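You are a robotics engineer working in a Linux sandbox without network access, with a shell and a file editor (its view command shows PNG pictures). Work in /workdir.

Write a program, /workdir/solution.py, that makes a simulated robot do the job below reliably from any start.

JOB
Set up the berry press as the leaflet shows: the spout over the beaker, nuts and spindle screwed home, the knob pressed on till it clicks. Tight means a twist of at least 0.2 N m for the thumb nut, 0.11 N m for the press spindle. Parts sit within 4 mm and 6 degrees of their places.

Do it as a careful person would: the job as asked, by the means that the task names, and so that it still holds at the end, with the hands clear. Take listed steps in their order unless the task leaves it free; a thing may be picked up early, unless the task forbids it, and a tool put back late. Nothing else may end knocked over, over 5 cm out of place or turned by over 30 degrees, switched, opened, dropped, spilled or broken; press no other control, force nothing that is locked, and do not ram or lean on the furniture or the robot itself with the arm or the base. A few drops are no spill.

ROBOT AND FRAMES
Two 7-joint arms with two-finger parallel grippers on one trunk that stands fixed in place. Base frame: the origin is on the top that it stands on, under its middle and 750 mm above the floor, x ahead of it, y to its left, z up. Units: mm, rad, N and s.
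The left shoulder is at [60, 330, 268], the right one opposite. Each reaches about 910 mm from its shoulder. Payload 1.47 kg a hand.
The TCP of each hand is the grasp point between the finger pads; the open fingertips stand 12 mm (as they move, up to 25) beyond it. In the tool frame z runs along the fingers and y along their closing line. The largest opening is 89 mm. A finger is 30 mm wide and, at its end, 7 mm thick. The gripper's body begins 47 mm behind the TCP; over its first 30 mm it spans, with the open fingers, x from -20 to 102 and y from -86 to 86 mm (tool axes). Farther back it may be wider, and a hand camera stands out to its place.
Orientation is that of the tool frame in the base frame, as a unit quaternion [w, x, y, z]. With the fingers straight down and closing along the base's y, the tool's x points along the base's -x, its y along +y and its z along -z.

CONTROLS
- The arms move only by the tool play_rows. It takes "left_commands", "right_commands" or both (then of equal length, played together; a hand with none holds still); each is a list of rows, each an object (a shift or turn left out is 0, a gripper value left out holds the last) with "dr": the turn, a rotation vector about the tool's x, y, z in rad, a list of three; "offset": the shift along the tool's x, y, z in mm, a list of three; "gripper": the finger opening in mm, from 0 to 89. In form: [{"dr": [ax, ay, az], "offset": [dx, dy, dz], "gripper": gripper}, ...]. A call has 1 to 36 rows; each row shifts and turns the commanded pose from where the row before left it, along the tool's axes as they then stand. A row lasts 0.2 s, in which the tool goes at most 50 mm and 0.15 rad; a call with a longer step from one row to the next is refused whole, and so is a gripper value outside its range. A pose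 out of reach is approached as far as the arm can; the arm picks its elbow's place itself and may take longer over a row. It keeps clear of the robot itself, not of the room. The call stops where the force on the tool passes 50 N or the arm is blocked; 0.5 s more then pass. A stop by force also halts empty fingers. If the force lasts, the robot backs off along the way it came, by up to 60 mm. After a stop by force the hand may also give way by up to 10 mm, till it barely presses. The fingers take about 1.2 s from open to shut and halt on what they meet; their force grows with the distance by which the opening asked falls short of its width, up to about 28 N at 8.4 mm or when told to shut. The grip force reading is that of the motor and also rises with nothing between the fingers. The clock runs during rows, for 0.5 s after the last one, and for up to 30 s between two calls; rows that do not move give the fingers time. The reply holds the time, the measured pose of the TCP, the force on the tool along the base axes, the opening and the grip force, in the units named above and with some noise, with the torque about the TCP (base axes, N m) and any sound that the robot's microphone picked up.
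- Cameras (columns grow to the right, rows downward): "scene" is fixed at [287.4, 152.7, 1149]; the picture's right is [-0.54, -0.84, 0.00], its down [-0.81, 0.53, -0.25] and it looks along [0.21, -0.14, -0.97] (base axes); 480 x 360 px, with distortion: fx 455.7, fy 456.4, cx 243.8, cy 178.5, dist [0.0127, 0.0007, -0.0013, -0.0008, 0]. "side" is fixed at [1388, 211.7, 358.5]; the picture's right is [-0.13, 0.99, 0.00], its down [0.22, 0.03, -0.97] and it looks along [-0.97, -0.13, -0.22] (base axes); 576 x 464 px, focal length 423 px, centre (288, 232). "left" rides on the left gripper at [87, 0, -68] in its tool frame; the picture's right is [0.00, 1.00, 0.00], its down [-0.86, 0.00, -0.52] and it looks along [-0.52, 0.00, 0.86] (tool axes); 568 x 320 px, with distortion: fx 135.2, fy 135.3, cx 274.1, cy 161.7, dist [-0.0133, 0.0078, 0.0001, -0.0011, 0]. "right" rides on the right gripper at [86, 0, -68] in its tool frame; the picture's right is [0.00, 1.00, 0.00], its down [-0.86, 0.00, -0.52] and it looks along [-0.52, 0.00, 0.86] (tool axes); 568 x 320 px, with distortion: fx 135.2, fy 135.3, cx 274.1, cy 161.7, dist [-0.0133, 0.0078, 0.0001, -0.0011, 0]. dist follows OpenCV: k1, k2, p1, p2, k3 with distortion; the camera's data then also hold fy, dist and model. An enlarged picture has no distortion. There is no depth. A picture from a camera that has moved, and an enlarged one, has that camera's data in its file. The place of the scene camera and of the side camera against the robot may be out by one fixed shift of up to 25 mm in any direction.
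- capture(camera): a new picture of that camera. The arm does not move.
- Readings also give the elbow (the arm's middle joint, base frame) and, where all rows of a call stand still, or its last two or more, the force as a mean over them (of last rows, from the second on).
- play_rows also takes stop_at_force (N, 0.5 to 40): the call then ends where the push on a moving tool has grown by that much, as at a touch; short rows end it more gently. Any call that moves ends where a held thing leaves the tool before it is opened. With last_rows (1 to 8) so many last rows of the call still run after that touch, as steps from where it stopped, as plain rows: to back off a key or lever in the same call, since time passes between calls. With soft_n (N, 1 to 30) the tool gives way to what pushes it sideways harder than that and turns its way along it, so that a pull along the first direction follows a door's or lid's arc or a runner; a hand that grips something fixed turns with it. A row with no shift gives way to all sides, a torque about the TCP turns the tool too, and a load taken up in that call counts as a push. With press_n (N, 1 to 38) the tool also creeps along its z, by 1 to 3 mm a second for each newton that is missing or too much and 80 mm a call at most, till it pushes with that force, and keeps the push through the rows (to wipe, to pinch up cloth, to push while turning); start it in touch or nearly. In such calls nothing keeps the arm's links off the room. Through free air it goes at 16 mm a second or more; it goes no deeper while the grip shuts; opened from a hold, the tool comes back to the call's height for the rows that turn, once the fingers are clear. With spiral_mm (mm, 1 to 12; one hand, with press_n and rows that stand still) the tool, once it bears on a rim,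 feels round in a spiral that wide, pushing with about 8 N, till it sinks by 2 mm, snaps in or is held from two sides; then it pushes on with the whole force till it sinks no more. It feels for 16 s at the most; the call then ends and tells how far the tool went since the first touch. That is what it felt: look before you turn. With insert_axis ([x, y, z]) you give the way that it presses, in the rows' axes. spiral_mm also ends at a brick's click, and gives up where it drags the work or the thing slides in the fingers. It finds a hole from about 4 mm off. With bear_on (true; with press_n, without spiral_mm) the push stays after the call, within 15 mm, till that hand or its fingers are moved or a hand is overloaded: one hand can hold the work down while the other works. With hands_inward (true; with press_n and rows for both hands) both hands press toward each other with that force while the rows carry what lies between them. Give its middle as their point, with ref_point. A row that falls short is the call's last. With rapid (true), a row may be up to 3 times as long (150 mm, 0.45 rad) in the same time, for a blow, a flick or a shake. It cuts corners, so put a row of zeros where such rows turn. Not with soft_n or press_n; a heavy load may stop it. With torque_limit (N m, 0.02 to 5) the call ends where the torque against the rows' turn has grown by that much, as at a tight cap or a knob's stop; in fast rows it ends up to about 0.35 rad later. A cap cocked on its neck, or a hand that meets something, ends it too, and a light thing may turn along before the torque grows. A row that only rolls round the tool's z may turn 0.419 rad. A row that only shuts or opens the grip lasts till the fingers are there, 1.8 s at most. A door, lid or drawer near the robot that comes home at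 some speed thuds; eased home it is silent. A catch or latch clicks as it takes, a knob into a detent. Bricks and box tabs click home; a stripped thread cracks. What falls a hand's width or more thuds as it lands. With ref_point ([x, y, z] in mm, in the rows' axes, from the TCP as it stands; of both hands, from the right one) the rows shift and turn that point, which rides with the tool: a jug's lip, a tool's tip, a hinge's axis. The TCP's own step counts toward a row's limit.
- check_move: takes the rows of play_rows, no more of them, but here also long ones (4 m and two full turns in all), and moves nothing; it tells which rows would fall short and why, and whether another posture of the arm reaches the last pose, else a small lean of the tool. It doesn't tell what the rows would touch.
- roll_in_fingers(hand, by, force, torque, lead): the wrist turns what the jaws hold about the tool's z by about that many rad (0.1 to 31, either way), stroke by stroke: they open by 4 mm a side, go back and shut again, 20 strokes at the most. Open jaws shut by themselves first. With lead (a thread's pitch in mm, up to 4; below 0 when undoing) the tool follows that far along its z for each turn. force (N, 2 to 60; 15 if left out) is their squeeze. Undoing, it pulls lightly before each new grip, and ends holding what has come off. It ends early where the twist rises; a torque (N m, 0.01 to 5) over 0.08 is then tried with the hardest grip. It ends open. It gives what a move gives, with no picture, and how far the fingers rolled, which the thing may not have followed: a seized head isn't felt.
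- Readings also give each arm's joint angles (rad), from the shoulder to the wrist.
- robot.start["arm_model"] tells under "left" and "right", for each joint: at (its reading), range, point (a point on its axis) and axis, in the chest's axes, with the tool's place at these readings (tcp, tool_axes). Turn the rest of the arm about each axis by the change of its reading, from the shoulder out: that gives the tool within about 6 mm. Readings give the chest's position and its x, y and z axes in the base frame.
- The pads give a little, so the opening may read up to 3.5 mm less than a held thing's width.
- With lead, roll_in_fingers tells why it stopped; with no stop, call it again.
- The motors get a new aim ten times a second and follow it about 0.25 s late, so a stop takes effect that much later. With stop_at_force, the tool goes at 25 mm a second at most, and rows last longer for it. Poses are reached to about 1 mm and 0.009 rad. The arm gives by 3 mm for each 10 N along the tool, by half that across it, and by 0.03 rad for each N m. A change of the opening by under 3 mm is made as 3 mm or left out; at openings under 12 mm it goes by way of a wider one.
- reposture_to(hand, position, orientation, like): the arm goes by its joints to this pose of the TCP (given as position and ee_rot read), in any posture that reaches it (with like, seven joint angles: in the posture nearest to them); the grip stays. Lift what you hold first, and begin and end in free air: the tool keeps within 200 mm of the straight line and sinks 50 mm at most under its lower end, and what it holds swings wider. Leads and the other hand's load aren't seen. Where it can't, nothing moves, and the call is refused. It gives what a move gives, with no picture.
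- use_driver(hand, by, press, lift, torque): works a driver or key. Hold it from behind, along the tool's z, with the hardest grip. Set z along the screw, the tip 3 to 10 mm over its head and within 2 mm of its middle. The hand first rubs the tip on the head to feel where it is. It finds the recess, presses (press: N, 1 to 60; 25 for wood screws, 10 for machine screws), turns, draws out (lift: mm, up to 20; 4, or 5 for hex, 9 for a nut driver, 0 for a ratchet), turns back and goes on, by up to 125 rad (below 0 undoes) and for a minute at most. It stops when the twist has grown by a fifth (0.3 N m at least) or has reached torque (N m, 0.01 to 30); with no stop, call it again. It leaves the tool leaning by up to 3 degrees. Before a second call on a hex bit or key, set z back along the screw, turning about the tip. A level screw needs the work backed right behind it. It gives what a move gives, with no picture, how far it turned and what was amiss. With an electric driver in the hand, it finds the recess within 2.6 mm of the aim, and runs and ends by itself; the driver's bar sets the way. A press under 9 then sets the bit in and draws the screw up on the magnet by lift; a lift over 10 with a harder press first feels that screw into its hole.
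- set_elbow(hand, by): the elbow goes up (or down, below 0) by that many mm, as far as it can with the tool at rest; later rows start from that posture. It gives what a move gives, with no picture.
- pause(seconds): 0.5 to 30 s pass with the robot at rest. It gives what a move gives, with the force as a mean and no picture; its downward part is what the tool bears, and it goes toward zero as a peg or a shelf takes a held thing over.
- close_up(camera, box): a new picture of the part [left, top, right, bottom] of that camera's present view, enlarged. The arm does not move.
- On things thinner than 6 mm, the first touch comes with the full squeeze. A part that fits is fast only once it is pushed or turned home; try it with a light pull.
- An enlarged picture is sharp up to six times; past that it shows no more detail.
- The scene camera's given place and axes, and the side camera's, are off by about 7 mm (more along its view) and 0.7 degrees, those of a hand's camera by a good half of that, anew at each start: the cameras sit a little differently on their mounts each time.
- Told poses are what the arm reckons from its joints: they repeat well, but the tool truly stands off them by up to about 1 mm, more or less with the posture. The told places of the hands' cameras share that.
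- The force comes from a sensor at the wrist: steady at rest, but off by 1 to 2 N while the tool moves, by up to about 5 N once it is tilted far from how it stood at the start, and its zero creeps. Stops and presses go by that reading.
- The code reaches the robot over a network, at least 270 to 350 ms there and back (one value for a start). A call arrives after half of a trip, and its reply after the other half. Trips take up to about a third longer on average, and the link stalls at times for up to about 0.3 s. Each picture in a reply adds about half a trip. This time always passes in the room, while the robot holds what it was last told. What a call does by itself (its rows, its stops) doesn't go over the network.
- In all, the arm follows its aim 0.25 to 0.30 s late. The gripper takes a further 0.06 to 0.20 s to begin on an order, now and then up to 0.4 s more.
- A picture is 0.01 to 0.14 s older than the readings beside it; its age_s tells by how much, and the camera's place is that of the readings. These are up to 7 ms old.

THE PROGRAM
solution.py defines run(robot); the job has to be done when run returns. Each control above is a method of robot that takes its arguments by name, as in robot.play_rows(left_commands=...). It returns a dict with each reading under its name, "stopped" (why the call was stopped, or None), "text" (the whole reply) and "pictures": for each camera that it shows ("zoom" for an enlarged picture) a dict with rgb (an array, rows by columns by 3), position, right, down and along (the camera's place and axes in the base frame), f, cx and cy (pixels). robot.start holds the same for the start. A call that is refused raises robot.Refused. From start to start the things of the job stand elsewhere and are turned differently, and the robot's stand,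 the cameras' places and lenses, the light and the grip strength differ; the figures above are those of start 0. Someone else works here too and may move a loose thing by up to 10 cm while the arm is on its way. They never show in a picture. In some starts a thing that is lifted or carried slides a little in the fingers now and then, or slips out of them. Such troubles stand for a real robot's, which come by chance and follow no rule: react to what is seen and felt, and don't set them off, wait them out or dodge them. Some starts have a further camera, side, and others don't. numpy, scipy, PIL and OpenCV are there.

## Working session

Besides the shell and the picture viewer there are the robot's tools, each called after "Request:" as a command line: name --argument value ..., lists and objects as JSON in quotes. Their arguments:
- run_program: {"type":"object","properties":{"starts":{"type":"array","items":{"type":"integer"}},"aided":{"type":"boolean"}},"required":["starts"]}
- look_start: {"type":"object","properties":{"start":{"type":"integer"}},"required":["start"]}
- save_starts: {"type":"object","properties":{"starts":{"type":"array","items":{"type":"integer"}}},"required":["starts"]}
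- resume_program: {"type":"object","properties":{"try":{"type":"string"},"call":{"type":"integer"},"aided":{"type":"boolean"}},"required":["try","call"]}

Start 0 reads:
time_s: 0.0
left_position: [334.0, 622.0, 334.8]
left_ee_rot: [0.0, 0.0, 1.0, 0.0]
left_ft_force: [0.0, 0.0, 0.0]
left_ft_torque: [0.0, 0.0, 0.0]
left_gripper_width: 88.8
left_finger_force: 0.0
left_joint angles: [-0.119, -0.33, -0.586, 2.005, -0.182, 1.415, 2.491]
left_elbow: [3.8, 353.0, 559.0]
right_position: [549.9, -330.4, 335.7]
right_ee_rot: [0.001, 0.001, 1.0, 0.0]
right_ft_force: [0.0, 0.0, 0.0]
right_ft_torque: [0.0, 0.0, 0.0]
right_gripper_width: 88.8
right_finger_force: 0.0
right_joint angles: [1.859, -0.649, -1.401, 1.649, -0.639, 1.607, -2.669]
right_elbow: [157.9, -477.9, 507.1]
chest position: [0.1, 0.0, 268.1]
chest axes: [[1.0, 0.0, 0.0], [0.0, 1.0, 0.0], [0.0, 0.0, 1.0]]
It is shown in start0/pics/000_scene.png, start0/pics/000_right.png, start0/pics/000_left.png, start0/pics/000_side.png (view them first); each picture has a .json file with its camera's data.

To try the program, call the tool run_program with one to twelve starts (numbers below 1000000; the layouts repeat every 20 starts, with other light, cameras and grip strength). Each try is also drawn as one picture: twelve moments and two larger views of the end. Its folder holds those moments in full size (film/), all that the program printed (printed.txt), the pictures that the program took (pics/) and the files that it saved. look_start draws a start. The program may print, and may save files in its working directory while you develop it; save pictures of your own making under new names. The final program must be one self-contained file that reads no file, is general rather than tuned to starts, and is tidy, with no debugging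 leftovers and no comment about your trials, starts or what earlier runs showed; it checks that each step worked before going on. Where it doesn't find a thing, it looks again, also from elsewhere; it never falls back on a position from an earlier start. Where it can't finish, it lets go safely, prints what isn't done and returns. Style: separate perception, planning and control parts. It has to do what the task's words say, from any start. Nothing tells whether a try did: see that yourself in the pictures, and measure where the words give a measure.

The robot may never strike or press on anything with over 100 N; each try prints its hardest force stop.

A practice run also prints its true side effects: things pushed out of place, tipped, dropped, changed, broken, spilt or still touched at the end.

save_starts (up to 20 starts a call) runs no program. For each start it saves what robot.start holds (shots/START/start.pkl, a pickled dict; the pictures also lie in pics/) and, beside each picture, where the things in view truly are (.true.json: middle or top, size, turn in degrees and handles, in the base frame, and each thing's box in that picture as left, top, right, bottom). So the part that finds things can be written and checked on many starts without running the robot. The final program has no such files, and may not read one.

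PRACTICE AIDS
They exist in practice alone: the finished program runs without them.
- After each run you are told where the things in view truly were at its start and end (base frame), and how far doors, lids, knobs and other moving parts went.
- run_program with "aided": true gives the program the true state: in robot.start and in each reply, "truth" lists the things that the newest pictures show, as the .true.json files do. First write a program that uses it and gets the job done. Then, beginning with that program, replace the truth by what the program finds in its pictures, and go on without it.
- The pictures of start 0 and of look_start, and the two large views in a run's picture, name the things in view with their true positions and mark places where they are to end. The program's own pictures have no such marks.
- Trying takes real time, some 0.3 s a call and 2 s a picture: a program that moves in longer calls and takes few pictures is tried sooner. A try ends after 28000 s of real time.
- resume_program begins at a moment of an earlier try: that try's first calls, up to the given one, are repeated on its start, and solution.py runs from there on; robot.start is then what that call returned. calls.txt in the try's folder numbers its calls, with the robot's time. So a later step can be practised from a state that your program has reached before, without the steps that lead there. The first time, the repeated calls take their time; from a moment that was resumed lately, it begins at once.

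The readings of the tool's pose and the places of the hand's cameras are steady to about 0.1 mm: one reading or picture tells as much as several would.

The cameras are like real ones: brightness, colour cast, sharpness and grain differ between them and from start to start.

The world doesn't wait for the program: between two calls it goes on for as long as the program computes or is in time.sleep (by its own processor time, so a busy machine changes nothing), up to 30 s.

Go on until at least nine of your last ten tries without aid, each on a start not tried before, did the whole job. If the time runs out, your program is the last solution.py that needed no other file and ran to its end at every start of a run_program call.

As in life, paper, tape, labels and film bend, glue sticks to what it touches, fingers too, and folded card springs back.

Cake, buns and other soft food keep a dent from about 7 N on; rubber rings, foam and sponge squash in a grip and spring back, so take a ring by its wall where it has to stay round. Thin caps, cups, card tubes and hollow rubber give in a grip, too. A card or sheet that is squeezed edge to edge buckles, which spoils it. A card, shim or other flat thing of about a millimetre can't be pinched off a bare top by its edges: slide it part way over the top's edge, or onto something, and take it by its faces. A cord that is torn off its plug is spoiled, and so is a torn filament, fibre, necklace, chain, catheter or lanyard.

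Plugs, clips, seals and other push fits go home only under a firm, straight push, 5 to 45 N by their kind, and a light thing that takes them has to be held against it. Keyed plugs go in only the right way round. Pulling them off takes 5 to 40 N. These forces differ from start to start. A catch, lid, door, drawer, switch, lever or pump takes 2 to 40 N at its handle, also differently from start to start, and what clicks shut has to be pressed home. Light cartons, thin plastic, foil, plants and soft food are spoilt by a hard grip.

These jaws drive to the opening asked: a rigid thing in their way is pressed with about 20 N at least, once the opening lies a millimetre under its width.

```bash
cd /workdir; ls -laR . | head -50; cat start0/pics/*.json; nproc; free -g; python3 -V; pip list 2>/dev/null
```

```text
.:
total 16
drwxr-xr-x  4 agent agent 4096 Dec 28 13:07 .
drwxr-xr-x 22 root  root  4096 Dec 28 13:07 ..
drwxr-xr-x  2 agent agent 4096 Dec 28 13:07 pics
drwxr-xr-x  3 agent agent 4096 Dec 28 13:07 start0

./pics:
total 8
drwxr-xr-x 2 agent agent 4096 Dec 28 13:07 .
drwxr-xr-x 4 agent agent 4096 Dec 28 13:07 ..

./start0:
total 12
drwxr-xr-x 3 agent agent 4096 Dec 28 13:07 .
drwxr-xr-x 4 agent agent 4096 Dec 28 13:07 ..
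drwxr-xr-x 2 agent agent 4096 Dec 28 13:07 pics

./start0/pics:
total 1356
drwxr-xr-x 2 agent agent   4096 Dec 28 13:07 .
drwxr-xr-x 3 agent agent   4096 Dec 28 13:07 ..
-rw-r--r-- 1 agent agent    267 Jan  1  1970 000_left.json
-rw-r--r-- 1 agent agent 309728 Jan  1  1970 000_left.png
-rw-r--r-- 1 agent agent    269 Jan  1  1970 000_right.json
-rw-r--r-- 1 agent agent 291169 Jan  1  1970 000_right.png
-rw-r--r-- 1 agent agent    275 Jan  1  1970 000_scene.json
-rw-r--r-- 1 agent agent 259773 Jan  1  1970 000_scene.png
-rw-r--r-- 1 agent agent    196 Jan  1  1970 000_side.json
-rw-r--r-- 1 agent agent 492802 Jan  1  1970 000_side.png
{"position": [248.0, 621.4, 403.4], "right": [0.001, 1.0, 0.002], "down": [0.856, -0.0019, 0.5171], "along": [0.5171, 0.0013, -0.856], "f": 135.2, "cx": 274.1, "cy": 161.7, "fy": 135.3, "dist": [-0.0133, 0.0078, 0.0001, -0.0011, 0], "model": "radial", "age_s": 0.047}{"position": [463.0, -330.4, 404.3], "right": [0.0019, 1.0, 0.0022], "down": [0.8553, -0.0027, 0.518], "along": [0.518, 0.0009, -0.8553], "f": 135.2, "cx": 274.1, "cy": 161.7, "fy": 135.3, "dist": [-0.0133, 0.0078, 0.0001, -0.0011, 0], "model": "radial", "age_s": 0.03}{"position": [287.4, 152.7, 1149.0], "right": [-0.5441, -0.839, 0.0], "down": [-0.8116, 0.5263, -0.2537], "along": [0.2129, -0.1381, -0.9673], "f": 455.7, "cx": 243.8, "cy": 178.5, "fy": 456.4, "dist": [0.0127, 0.0007, -0.0013, -0.0008, 0], "model": "radial", "age_s": 0.021}{"position": [1388.0, 211.7, 358.5], "right": [-0.1328, 0.9911, 0.0], "down": [0.2208, 0.0296, -0.9749], "along": [-0.9662, -0.1295, -0.2228], "f": 423.0, "cx": 288.0, "cy": 232.0, "age_s": 0.041}2
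               total        used        free      shared  buff/cache   available
Mem:               3           0           3           0           0           3
Swap:              0           0           0
Python 3.13.15
```

View /workdir/start0/pics/000_scene.png

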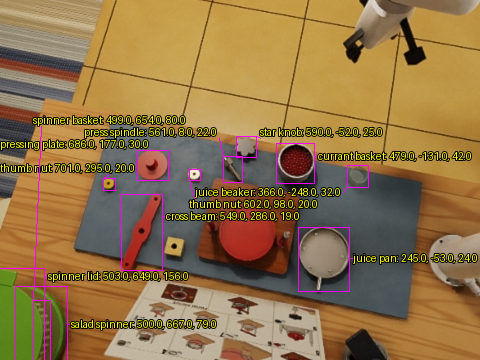

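View /workdir/start0/pics/000_right.png

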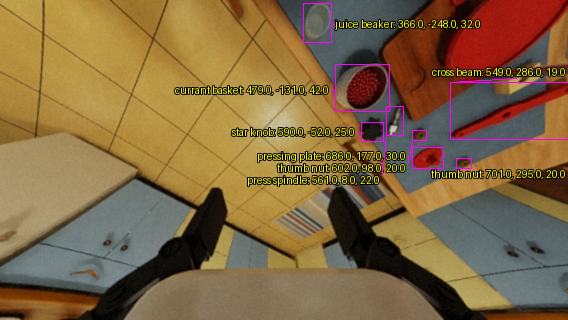

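View /workdir/start0/pics/000_left.png

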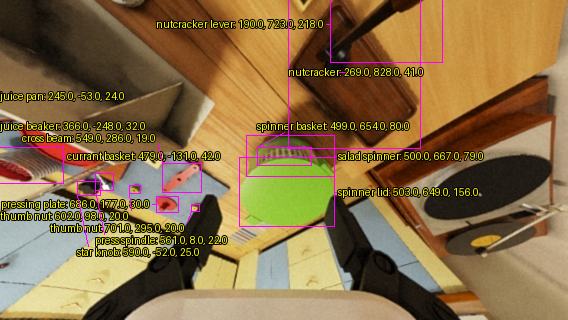

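View /workdir/start0/pics/000_side.png

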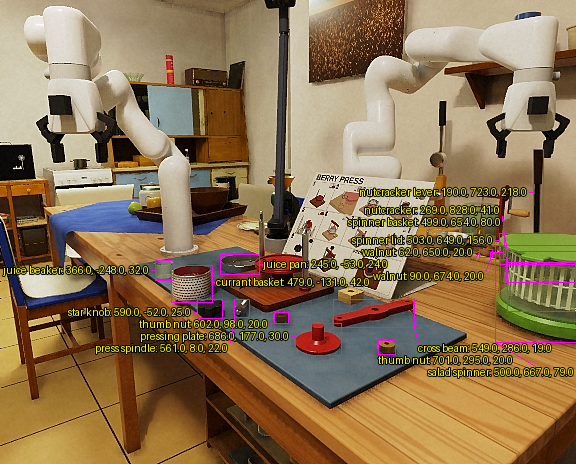

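Request:
save_starts --starts '[0,1,2,3,4,5,6,7,8,9,10,11,12,13,14,15,16,17,18,19]'

```text
shots/0: start.pkl, pics/000_scene.true.json, pics/000_right.true.json, pics/000_left.true.json, pics/000_side.true.json
shots/1: start.pkl, pics/000_scene.true.json, pics/000_right.true.json, pics/000_left.true.json, pics/000_side.true.json
shots/2: start.pkl, pics/000_scene.true.json, pics/000_right.true.json, pics/000_left.true.json, pics/000_side.true.json
shots/3: start.pkl, pics/000_scene.true.json, pics/000_right.true.json, pics/000_left.true.json, pics/000_side.true.json
shots/4: start.pkl, pics/000_scene.true.json, pics/000_right.true.json, pics/000_left.true.json, pics/000_side.true.json
shots/5: start.pkl, pics/000_scene.true.json, pics/000_right.true.json, pics/000_left.true.json, pics/000_side.true.json
shots/6: start.pkl, pics/000_scene.true.json, pics/000_right.true.json, pics/000_left.true.json, pics/000_side.true.json
shots/7: start.pkl, pics/000_scene.true.json, pics/000_right.true.json, pics/000_left.true.json, pics/000_side.true.json
shots/8: start.pkl, pics/000_scene.true.json, pics/000_right.true.json, pics/000_left.true.json, pics/000_side.true.json
shots/9: start.pkl, pics/000_scene.true.json, pics/000_right.true.json, pics/000_left.true.json, pics/000_side.true.json
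shots/10: start.pkl, pics/000_scene.true.json, pics/000_right.true.json, pics/000_left.true.json, pics/000_side.true.json
shots/11: start.pkl, pics/000_scene.true.json, pics/000_right.true.json, pics/000_left.true.json, pics/000_side.true.json
shots/12: start.pkl, pics/000_scene.true.json, pics/000_right.true.json, pics/000_left.true.json, pics/000_side.true.json
shots/13: start.pkl, pics/000_scene.true.json, pics/000_right.true.json, pics/000_left.true.json, pics/000_side.true.json
shots/14: start.pkl, pics/000_scene.true.json, pics/000_right.true.json, pics/000_left.true.json, pics/000_side.true.json
shots/15: start.pkl, pics/000_scene.true.json, pics/000_right.true.json, pics/000_left.true.json, pics/000_side.true.json
shots/16: start.pkl, pics/000_scene.true.json, pics/000_right.true.json, pics/000_left.true.json, pics/000_side.true.json
shots/17: start.pkl, pics/000_scene.true.json, pics/000_right.true.json, pics/000_left.true.json, pics/000_side.true.json
shots/18: start.pkl, pics/000_scene.true.json, pics/000_right.true.json, pics/000_left.true.json, pics/000_side.true.json
shots/19: start.pkl, pics/000_scene.true.json, pics/000_right.true.json, pics/000_left.true.json, pics/000_side.true.json
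```

```bash
cd /workdir; mkdir -p tmp; python3 -c "
from PIL import Image
for g in range(2):
  W=Image.new('RGB',(480*4,360*3))
  for i in range(10):
    W.paste(Image.open(f'shots/{g*10+i}/pics/000_scene.png'),((i%4)*480,(i//4)*360))
  W.save(f'tmp/scenes{g}.png')
"
cat > solution.py <<'E'
def run(robot):
    r=robot.close_up(camera="side", box=[270,165,440,305])
    r=robot.close_up(camera="side", box=[290,170,390,250])
    r=robot.close_up(camera="side", box=[280,220,380,300])
    r=robot.close_up(camera="side", box=[335,175,435,255])
    r=robot.close_up(camera="side", box=[325,225,425,305])
    r=robot.close_up(camera="scene", box=[110,270,330,360])
    r=robot.close_up(camera="scene", box=[190,195,310,285])
    r=robot.close_up(camera="scene", box=[280,210,390,295])
    r=robot.close_up(camera="scene", box=[180,125,280,200])
    r=robot.close_up(camera="scene", box=[90,140,200,280])
    r=robot.close_up(camera="side", box=[150,200,350,330])
    r=robot.close_up(camera="side", box=[270,270,420,370])
    print(r["text"])
    print({k:(v if k!='rgb' else v.shape) for k,v in r["pictures"]["zoom"].items()})
E
```

```text
(no output)
```

Request:
run_program --starts '[0]' --aided true

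```text
start 0: the program ran to its end; ended at 5 s after 12 calls; force stops 0; side effects: none; picture: runs/002_start0/film.png
truly, at the start (base frame, mm): juice beaker middle [366.0, -248.0, 32.0], turned -33.0 degrees; juice pan middle [245.0, -53.0, 24.0], turned -135.0 degrees; currant basket middle [479.0, -131.0, 42.0], turned -125.0 degrees; pressing plate middle [686.0, 177.0, 30.0], turned -23.0 degrees; cross beam middle [549.0, 286.0, 19.0], turned 126.0 degrees; thumb nut middle [602.0, 98.0, 20.0], turned 153.0 degrees; thumb nut middle [701.0, 295.0, 20.0], turned 25.0 degrees; press spindle middle [561.0, 8.0, 22.0], turned 91.0 degrees; star knob middle [590.0, -52.0, 25.0], turned -42.0 degrees; nutcracker lever middle [190.0, 723.0, 218.0], turned to 95.0 degrees (shut 95.0, open 0.0); spinner lid middle [503.0, 649.0, 156.0], turned to -0.0 degrees (shut 0.0, open 100.0); spinner basket middle [499.0, 654.0, 80.0], turned to -0.0 degrees (shut 0.0, open 360.0); salad spinner middle [500.0, 667.0, 79.0], turned 45.0 degrees; nutcracker middle [269.0, 828.0, 41.0], turned 143.0 degrees; walnut middle [90.0, 674.0, 20.0], turned 46.0 degrees; walnut middle [62.0, 650.0, 20.0], turned 47.0 degrees
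truly, at the end (base frame, mm): juice beaker middle [366.0, -248.0, 32.0], turned -33.0 degrees; juice pan middle [245.0, -53.0, 24.0], turned -135.0 degrees; currant basket middle [479.0, -131.0, 42.0], turned -125.0 degrees; pressing plate middle [686.0, 177.0, 30.0], turned -23.0 degrees; cross beam middle [549.0, 286.0, 19.0], turned 126.0 degrees; thumb nut middle [602.0, 98.0, 20.0], turned 153.0 degrees; thumb nut middle [701.0, 295.0, 20.0], turned 25.0 degrees; press spindle middle [561.0, 8.0, 22.0], turned 91.0 degrees; star knob middle [590.0, -52.0, 25.0], turned -42.0 degrees; nutcracker lever middle [190.0, 723.0, 218.0], turned to 95.0 degrees (shut 95.0, open 0.0); spinner lid middle [503.0, 649.0, 156.0], turned to -0.0 degrees (shut 0.0, open 100.0); spinner basket middle [499.0, 654.0, 80.0], turned to -0.0 degrees (shut 0.0, open 360.0); salad spinner middle [500.0, 667.0, 79.0], turned 45.0 degrees; nutcracker middle [269.0, 828.0, 41.0], turned 143.0 degrees; walnut middle [90.0, 674.0, 20.0], turned 46.0 degrees; walnut middle [62.0, 650.0, 20.0], turned 47.0 degrees
truly, parts that move: nutcracker lever turns from 95 (shut) to 0 (open) degrees: 95 at the start, 95 to 95 on the way, 95 at the end; spinner lid turns from 0 (shut) to 100 (open) degrees: -0 at the start, -0 to -0 on the way, -0 at the end; spinner basket turns from 0 (shut) to 360 (open) degrees: -0 at the start, -0 to -0 on the way, -0 at the end
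3.84 times; it has an f, cx and cy of its own
{'position': array([1388. ,  211.7,  358.5]), 'right': array([-0.1328,  0.9911,  0.    ]), 'down': array([ 0.2208,  0.0296, -0.9749]), 'along': array([-0.9662, -0.1295, -0.2228]), 'f': 1624.3, 'cx': 69.1, 'cy': -105.9, 'age_s': 0.04, 'rgb': (464, 576, 3)}
```

View /workdir/tmp/scenes0.png

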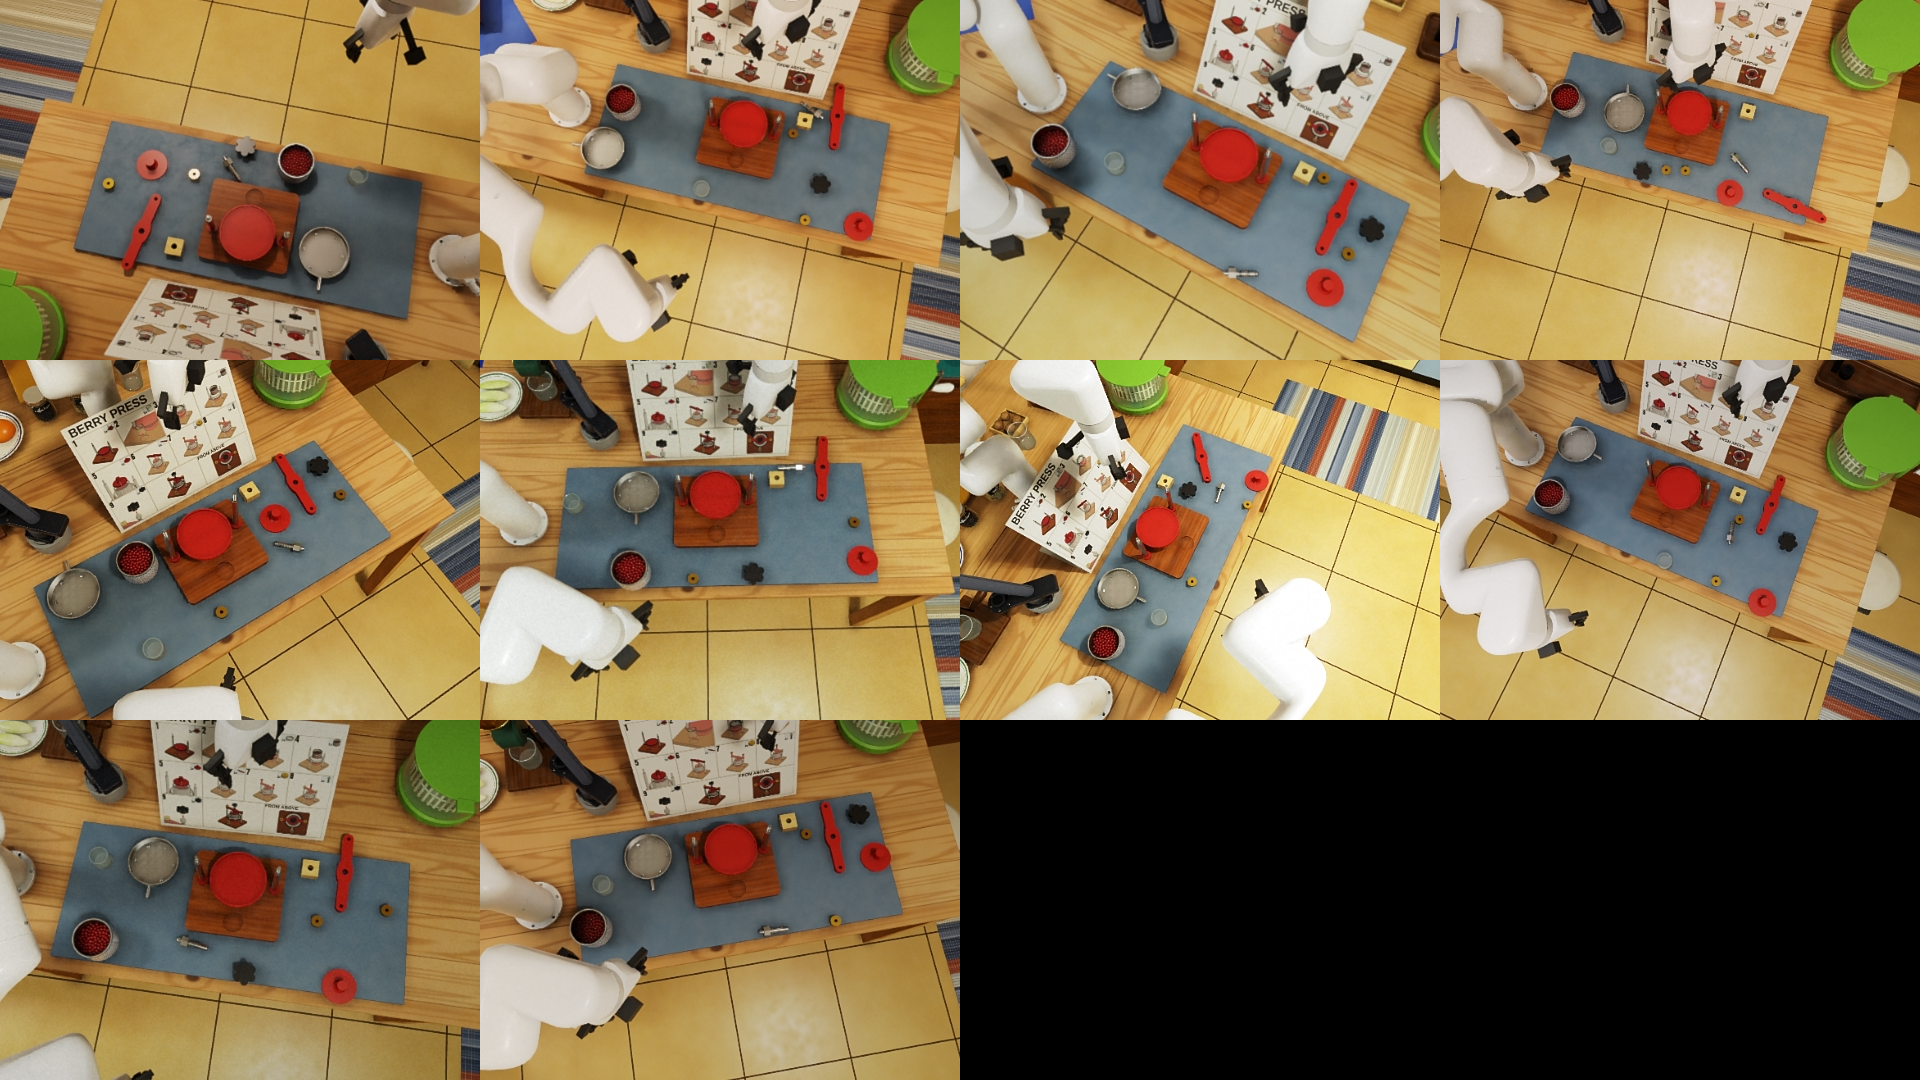

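View /workdir/tmp/scenes1.png

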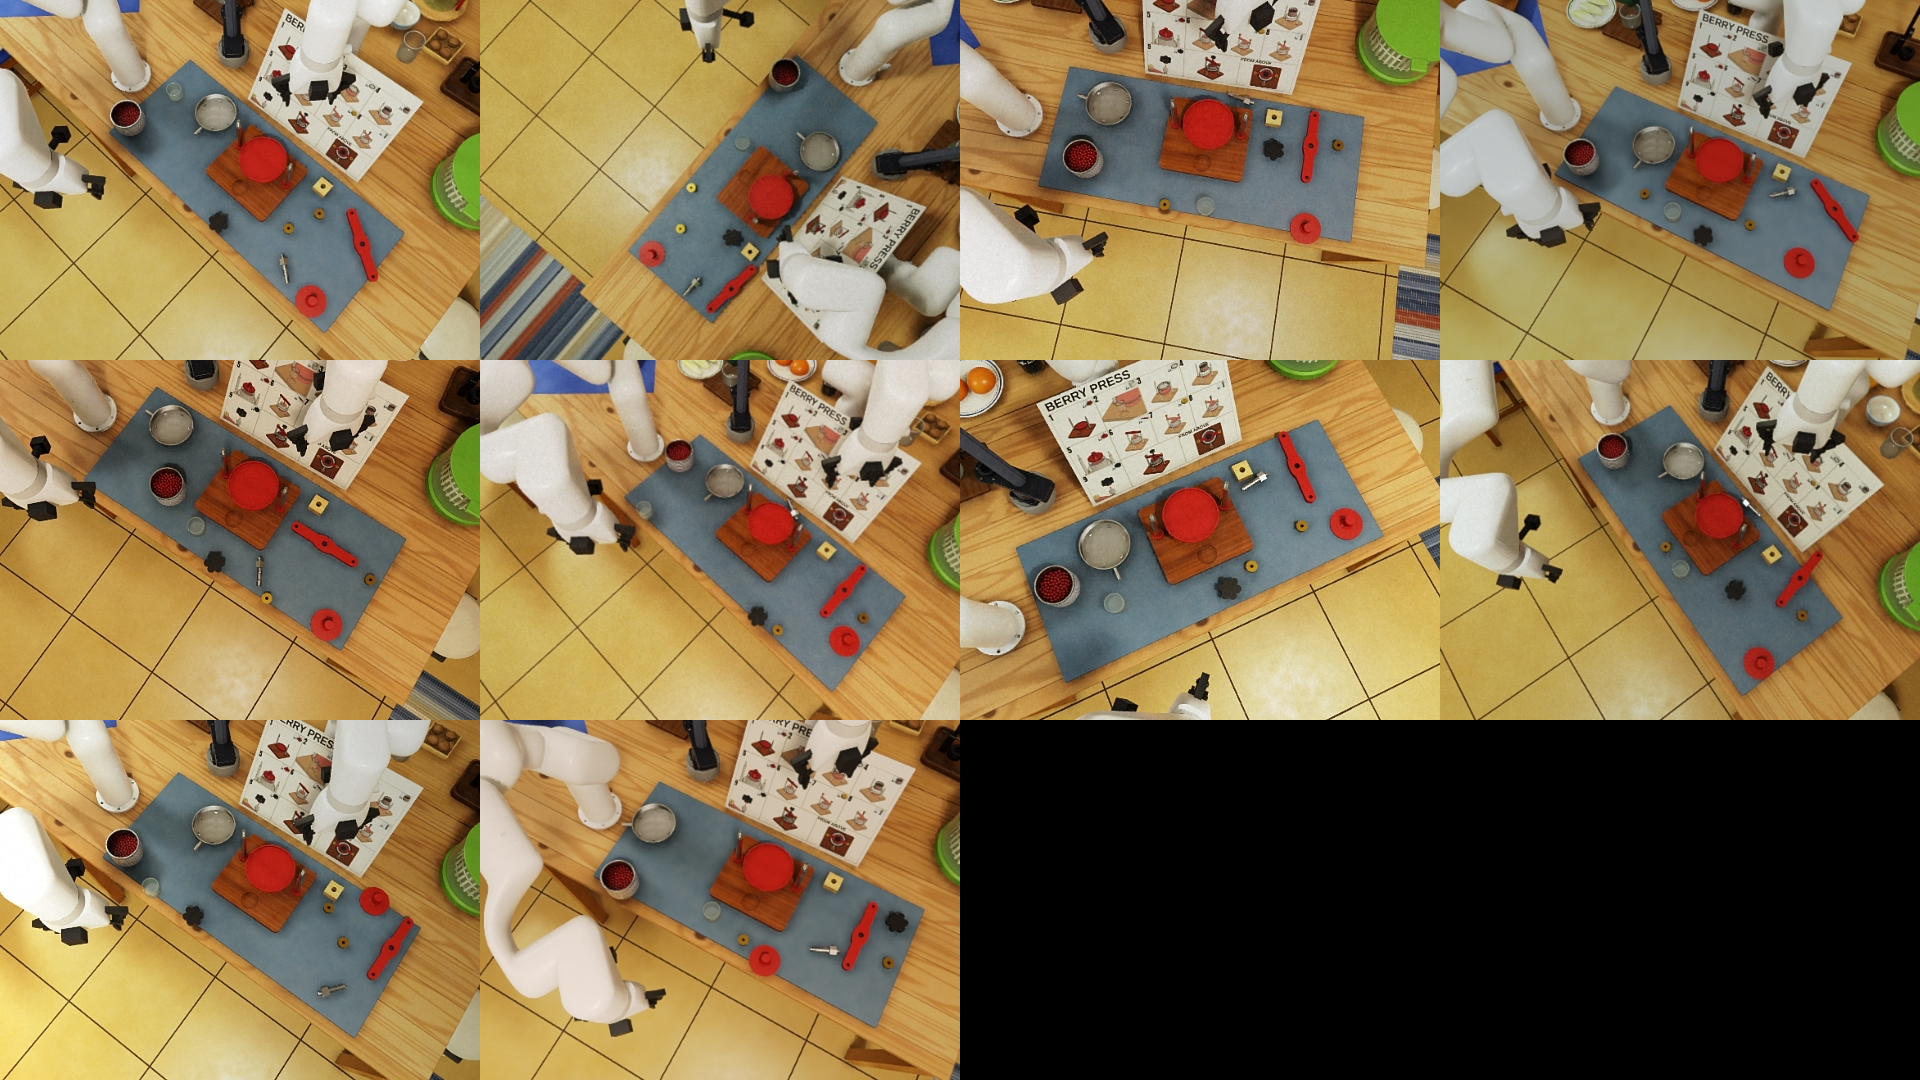

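```bash
cd /workdir; ls runs/002_start0 runs/002_start0/pics; cat runs/002_start0/calls.txt; python3 -c "
from PIL import Image
import glob
f=sorted(glob.glob('runs/002_start0/pics/*zoom*.png'))
print([Image.open(x).size for x in f])
W=Image.new('RGB',(580*3,470*2))
for i,x in enumerate(f[:6]): W.paste(Image.open(x),((i%3)*580,(i//3)*470))
W.save('tmp/a.png')
W=Image.new('RGB',(580*3,470*2))
for i,x in enumerate(f[6:]): W.paste(Image.open(x),((i%3)*580,(i//3)*470))
W.save('tmp/b.png')
"
```

```text
runs/002_start0:
calls.txt
film
film.png
pics
printed.txt
solution.py

runs/002_start0/pics:
000_left.json
000_left.png
000_right.json
000_right.png
000_scene.json
000_scene.png
000_side.json
000_side.png
001_zoom.json
001_zoom.png
002_zoom.json
002_zoom.png
003_zoom.json
003_zoom.png
004_zoom.json
004_zoom.png
005_zoom.json
005_zoom.png
006_zoom.json
006_zoom.png
007_zoom.json
007_zoom.png
008_zoom.json
008_zoom.png
009_zoom.json
009_zoom.png
010_zoom.json
010_zoom.png
011_zoom.json
011_zoom.png
012_zoom.json
012_zoom.png
1 0.2 s close_up
2 0.6 s close_up
3 1.1 s close_up
4 1.5 s close_up
5 2.0 s close_up
6 2.4 s close_up
7 2.8 s close_up
8 3.3 s close_up
9 3.7 s close_up
10 4.1 s close_up
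11 4.6 s close_up
12 5.0 s close_up
[(576, 464), (576, 464), (576, 464), (576, 464), (576, 464), (480, 358), (480, 358), (480, 358), (480, 358), (480, 358), (576, 464), (576, 464)]
```

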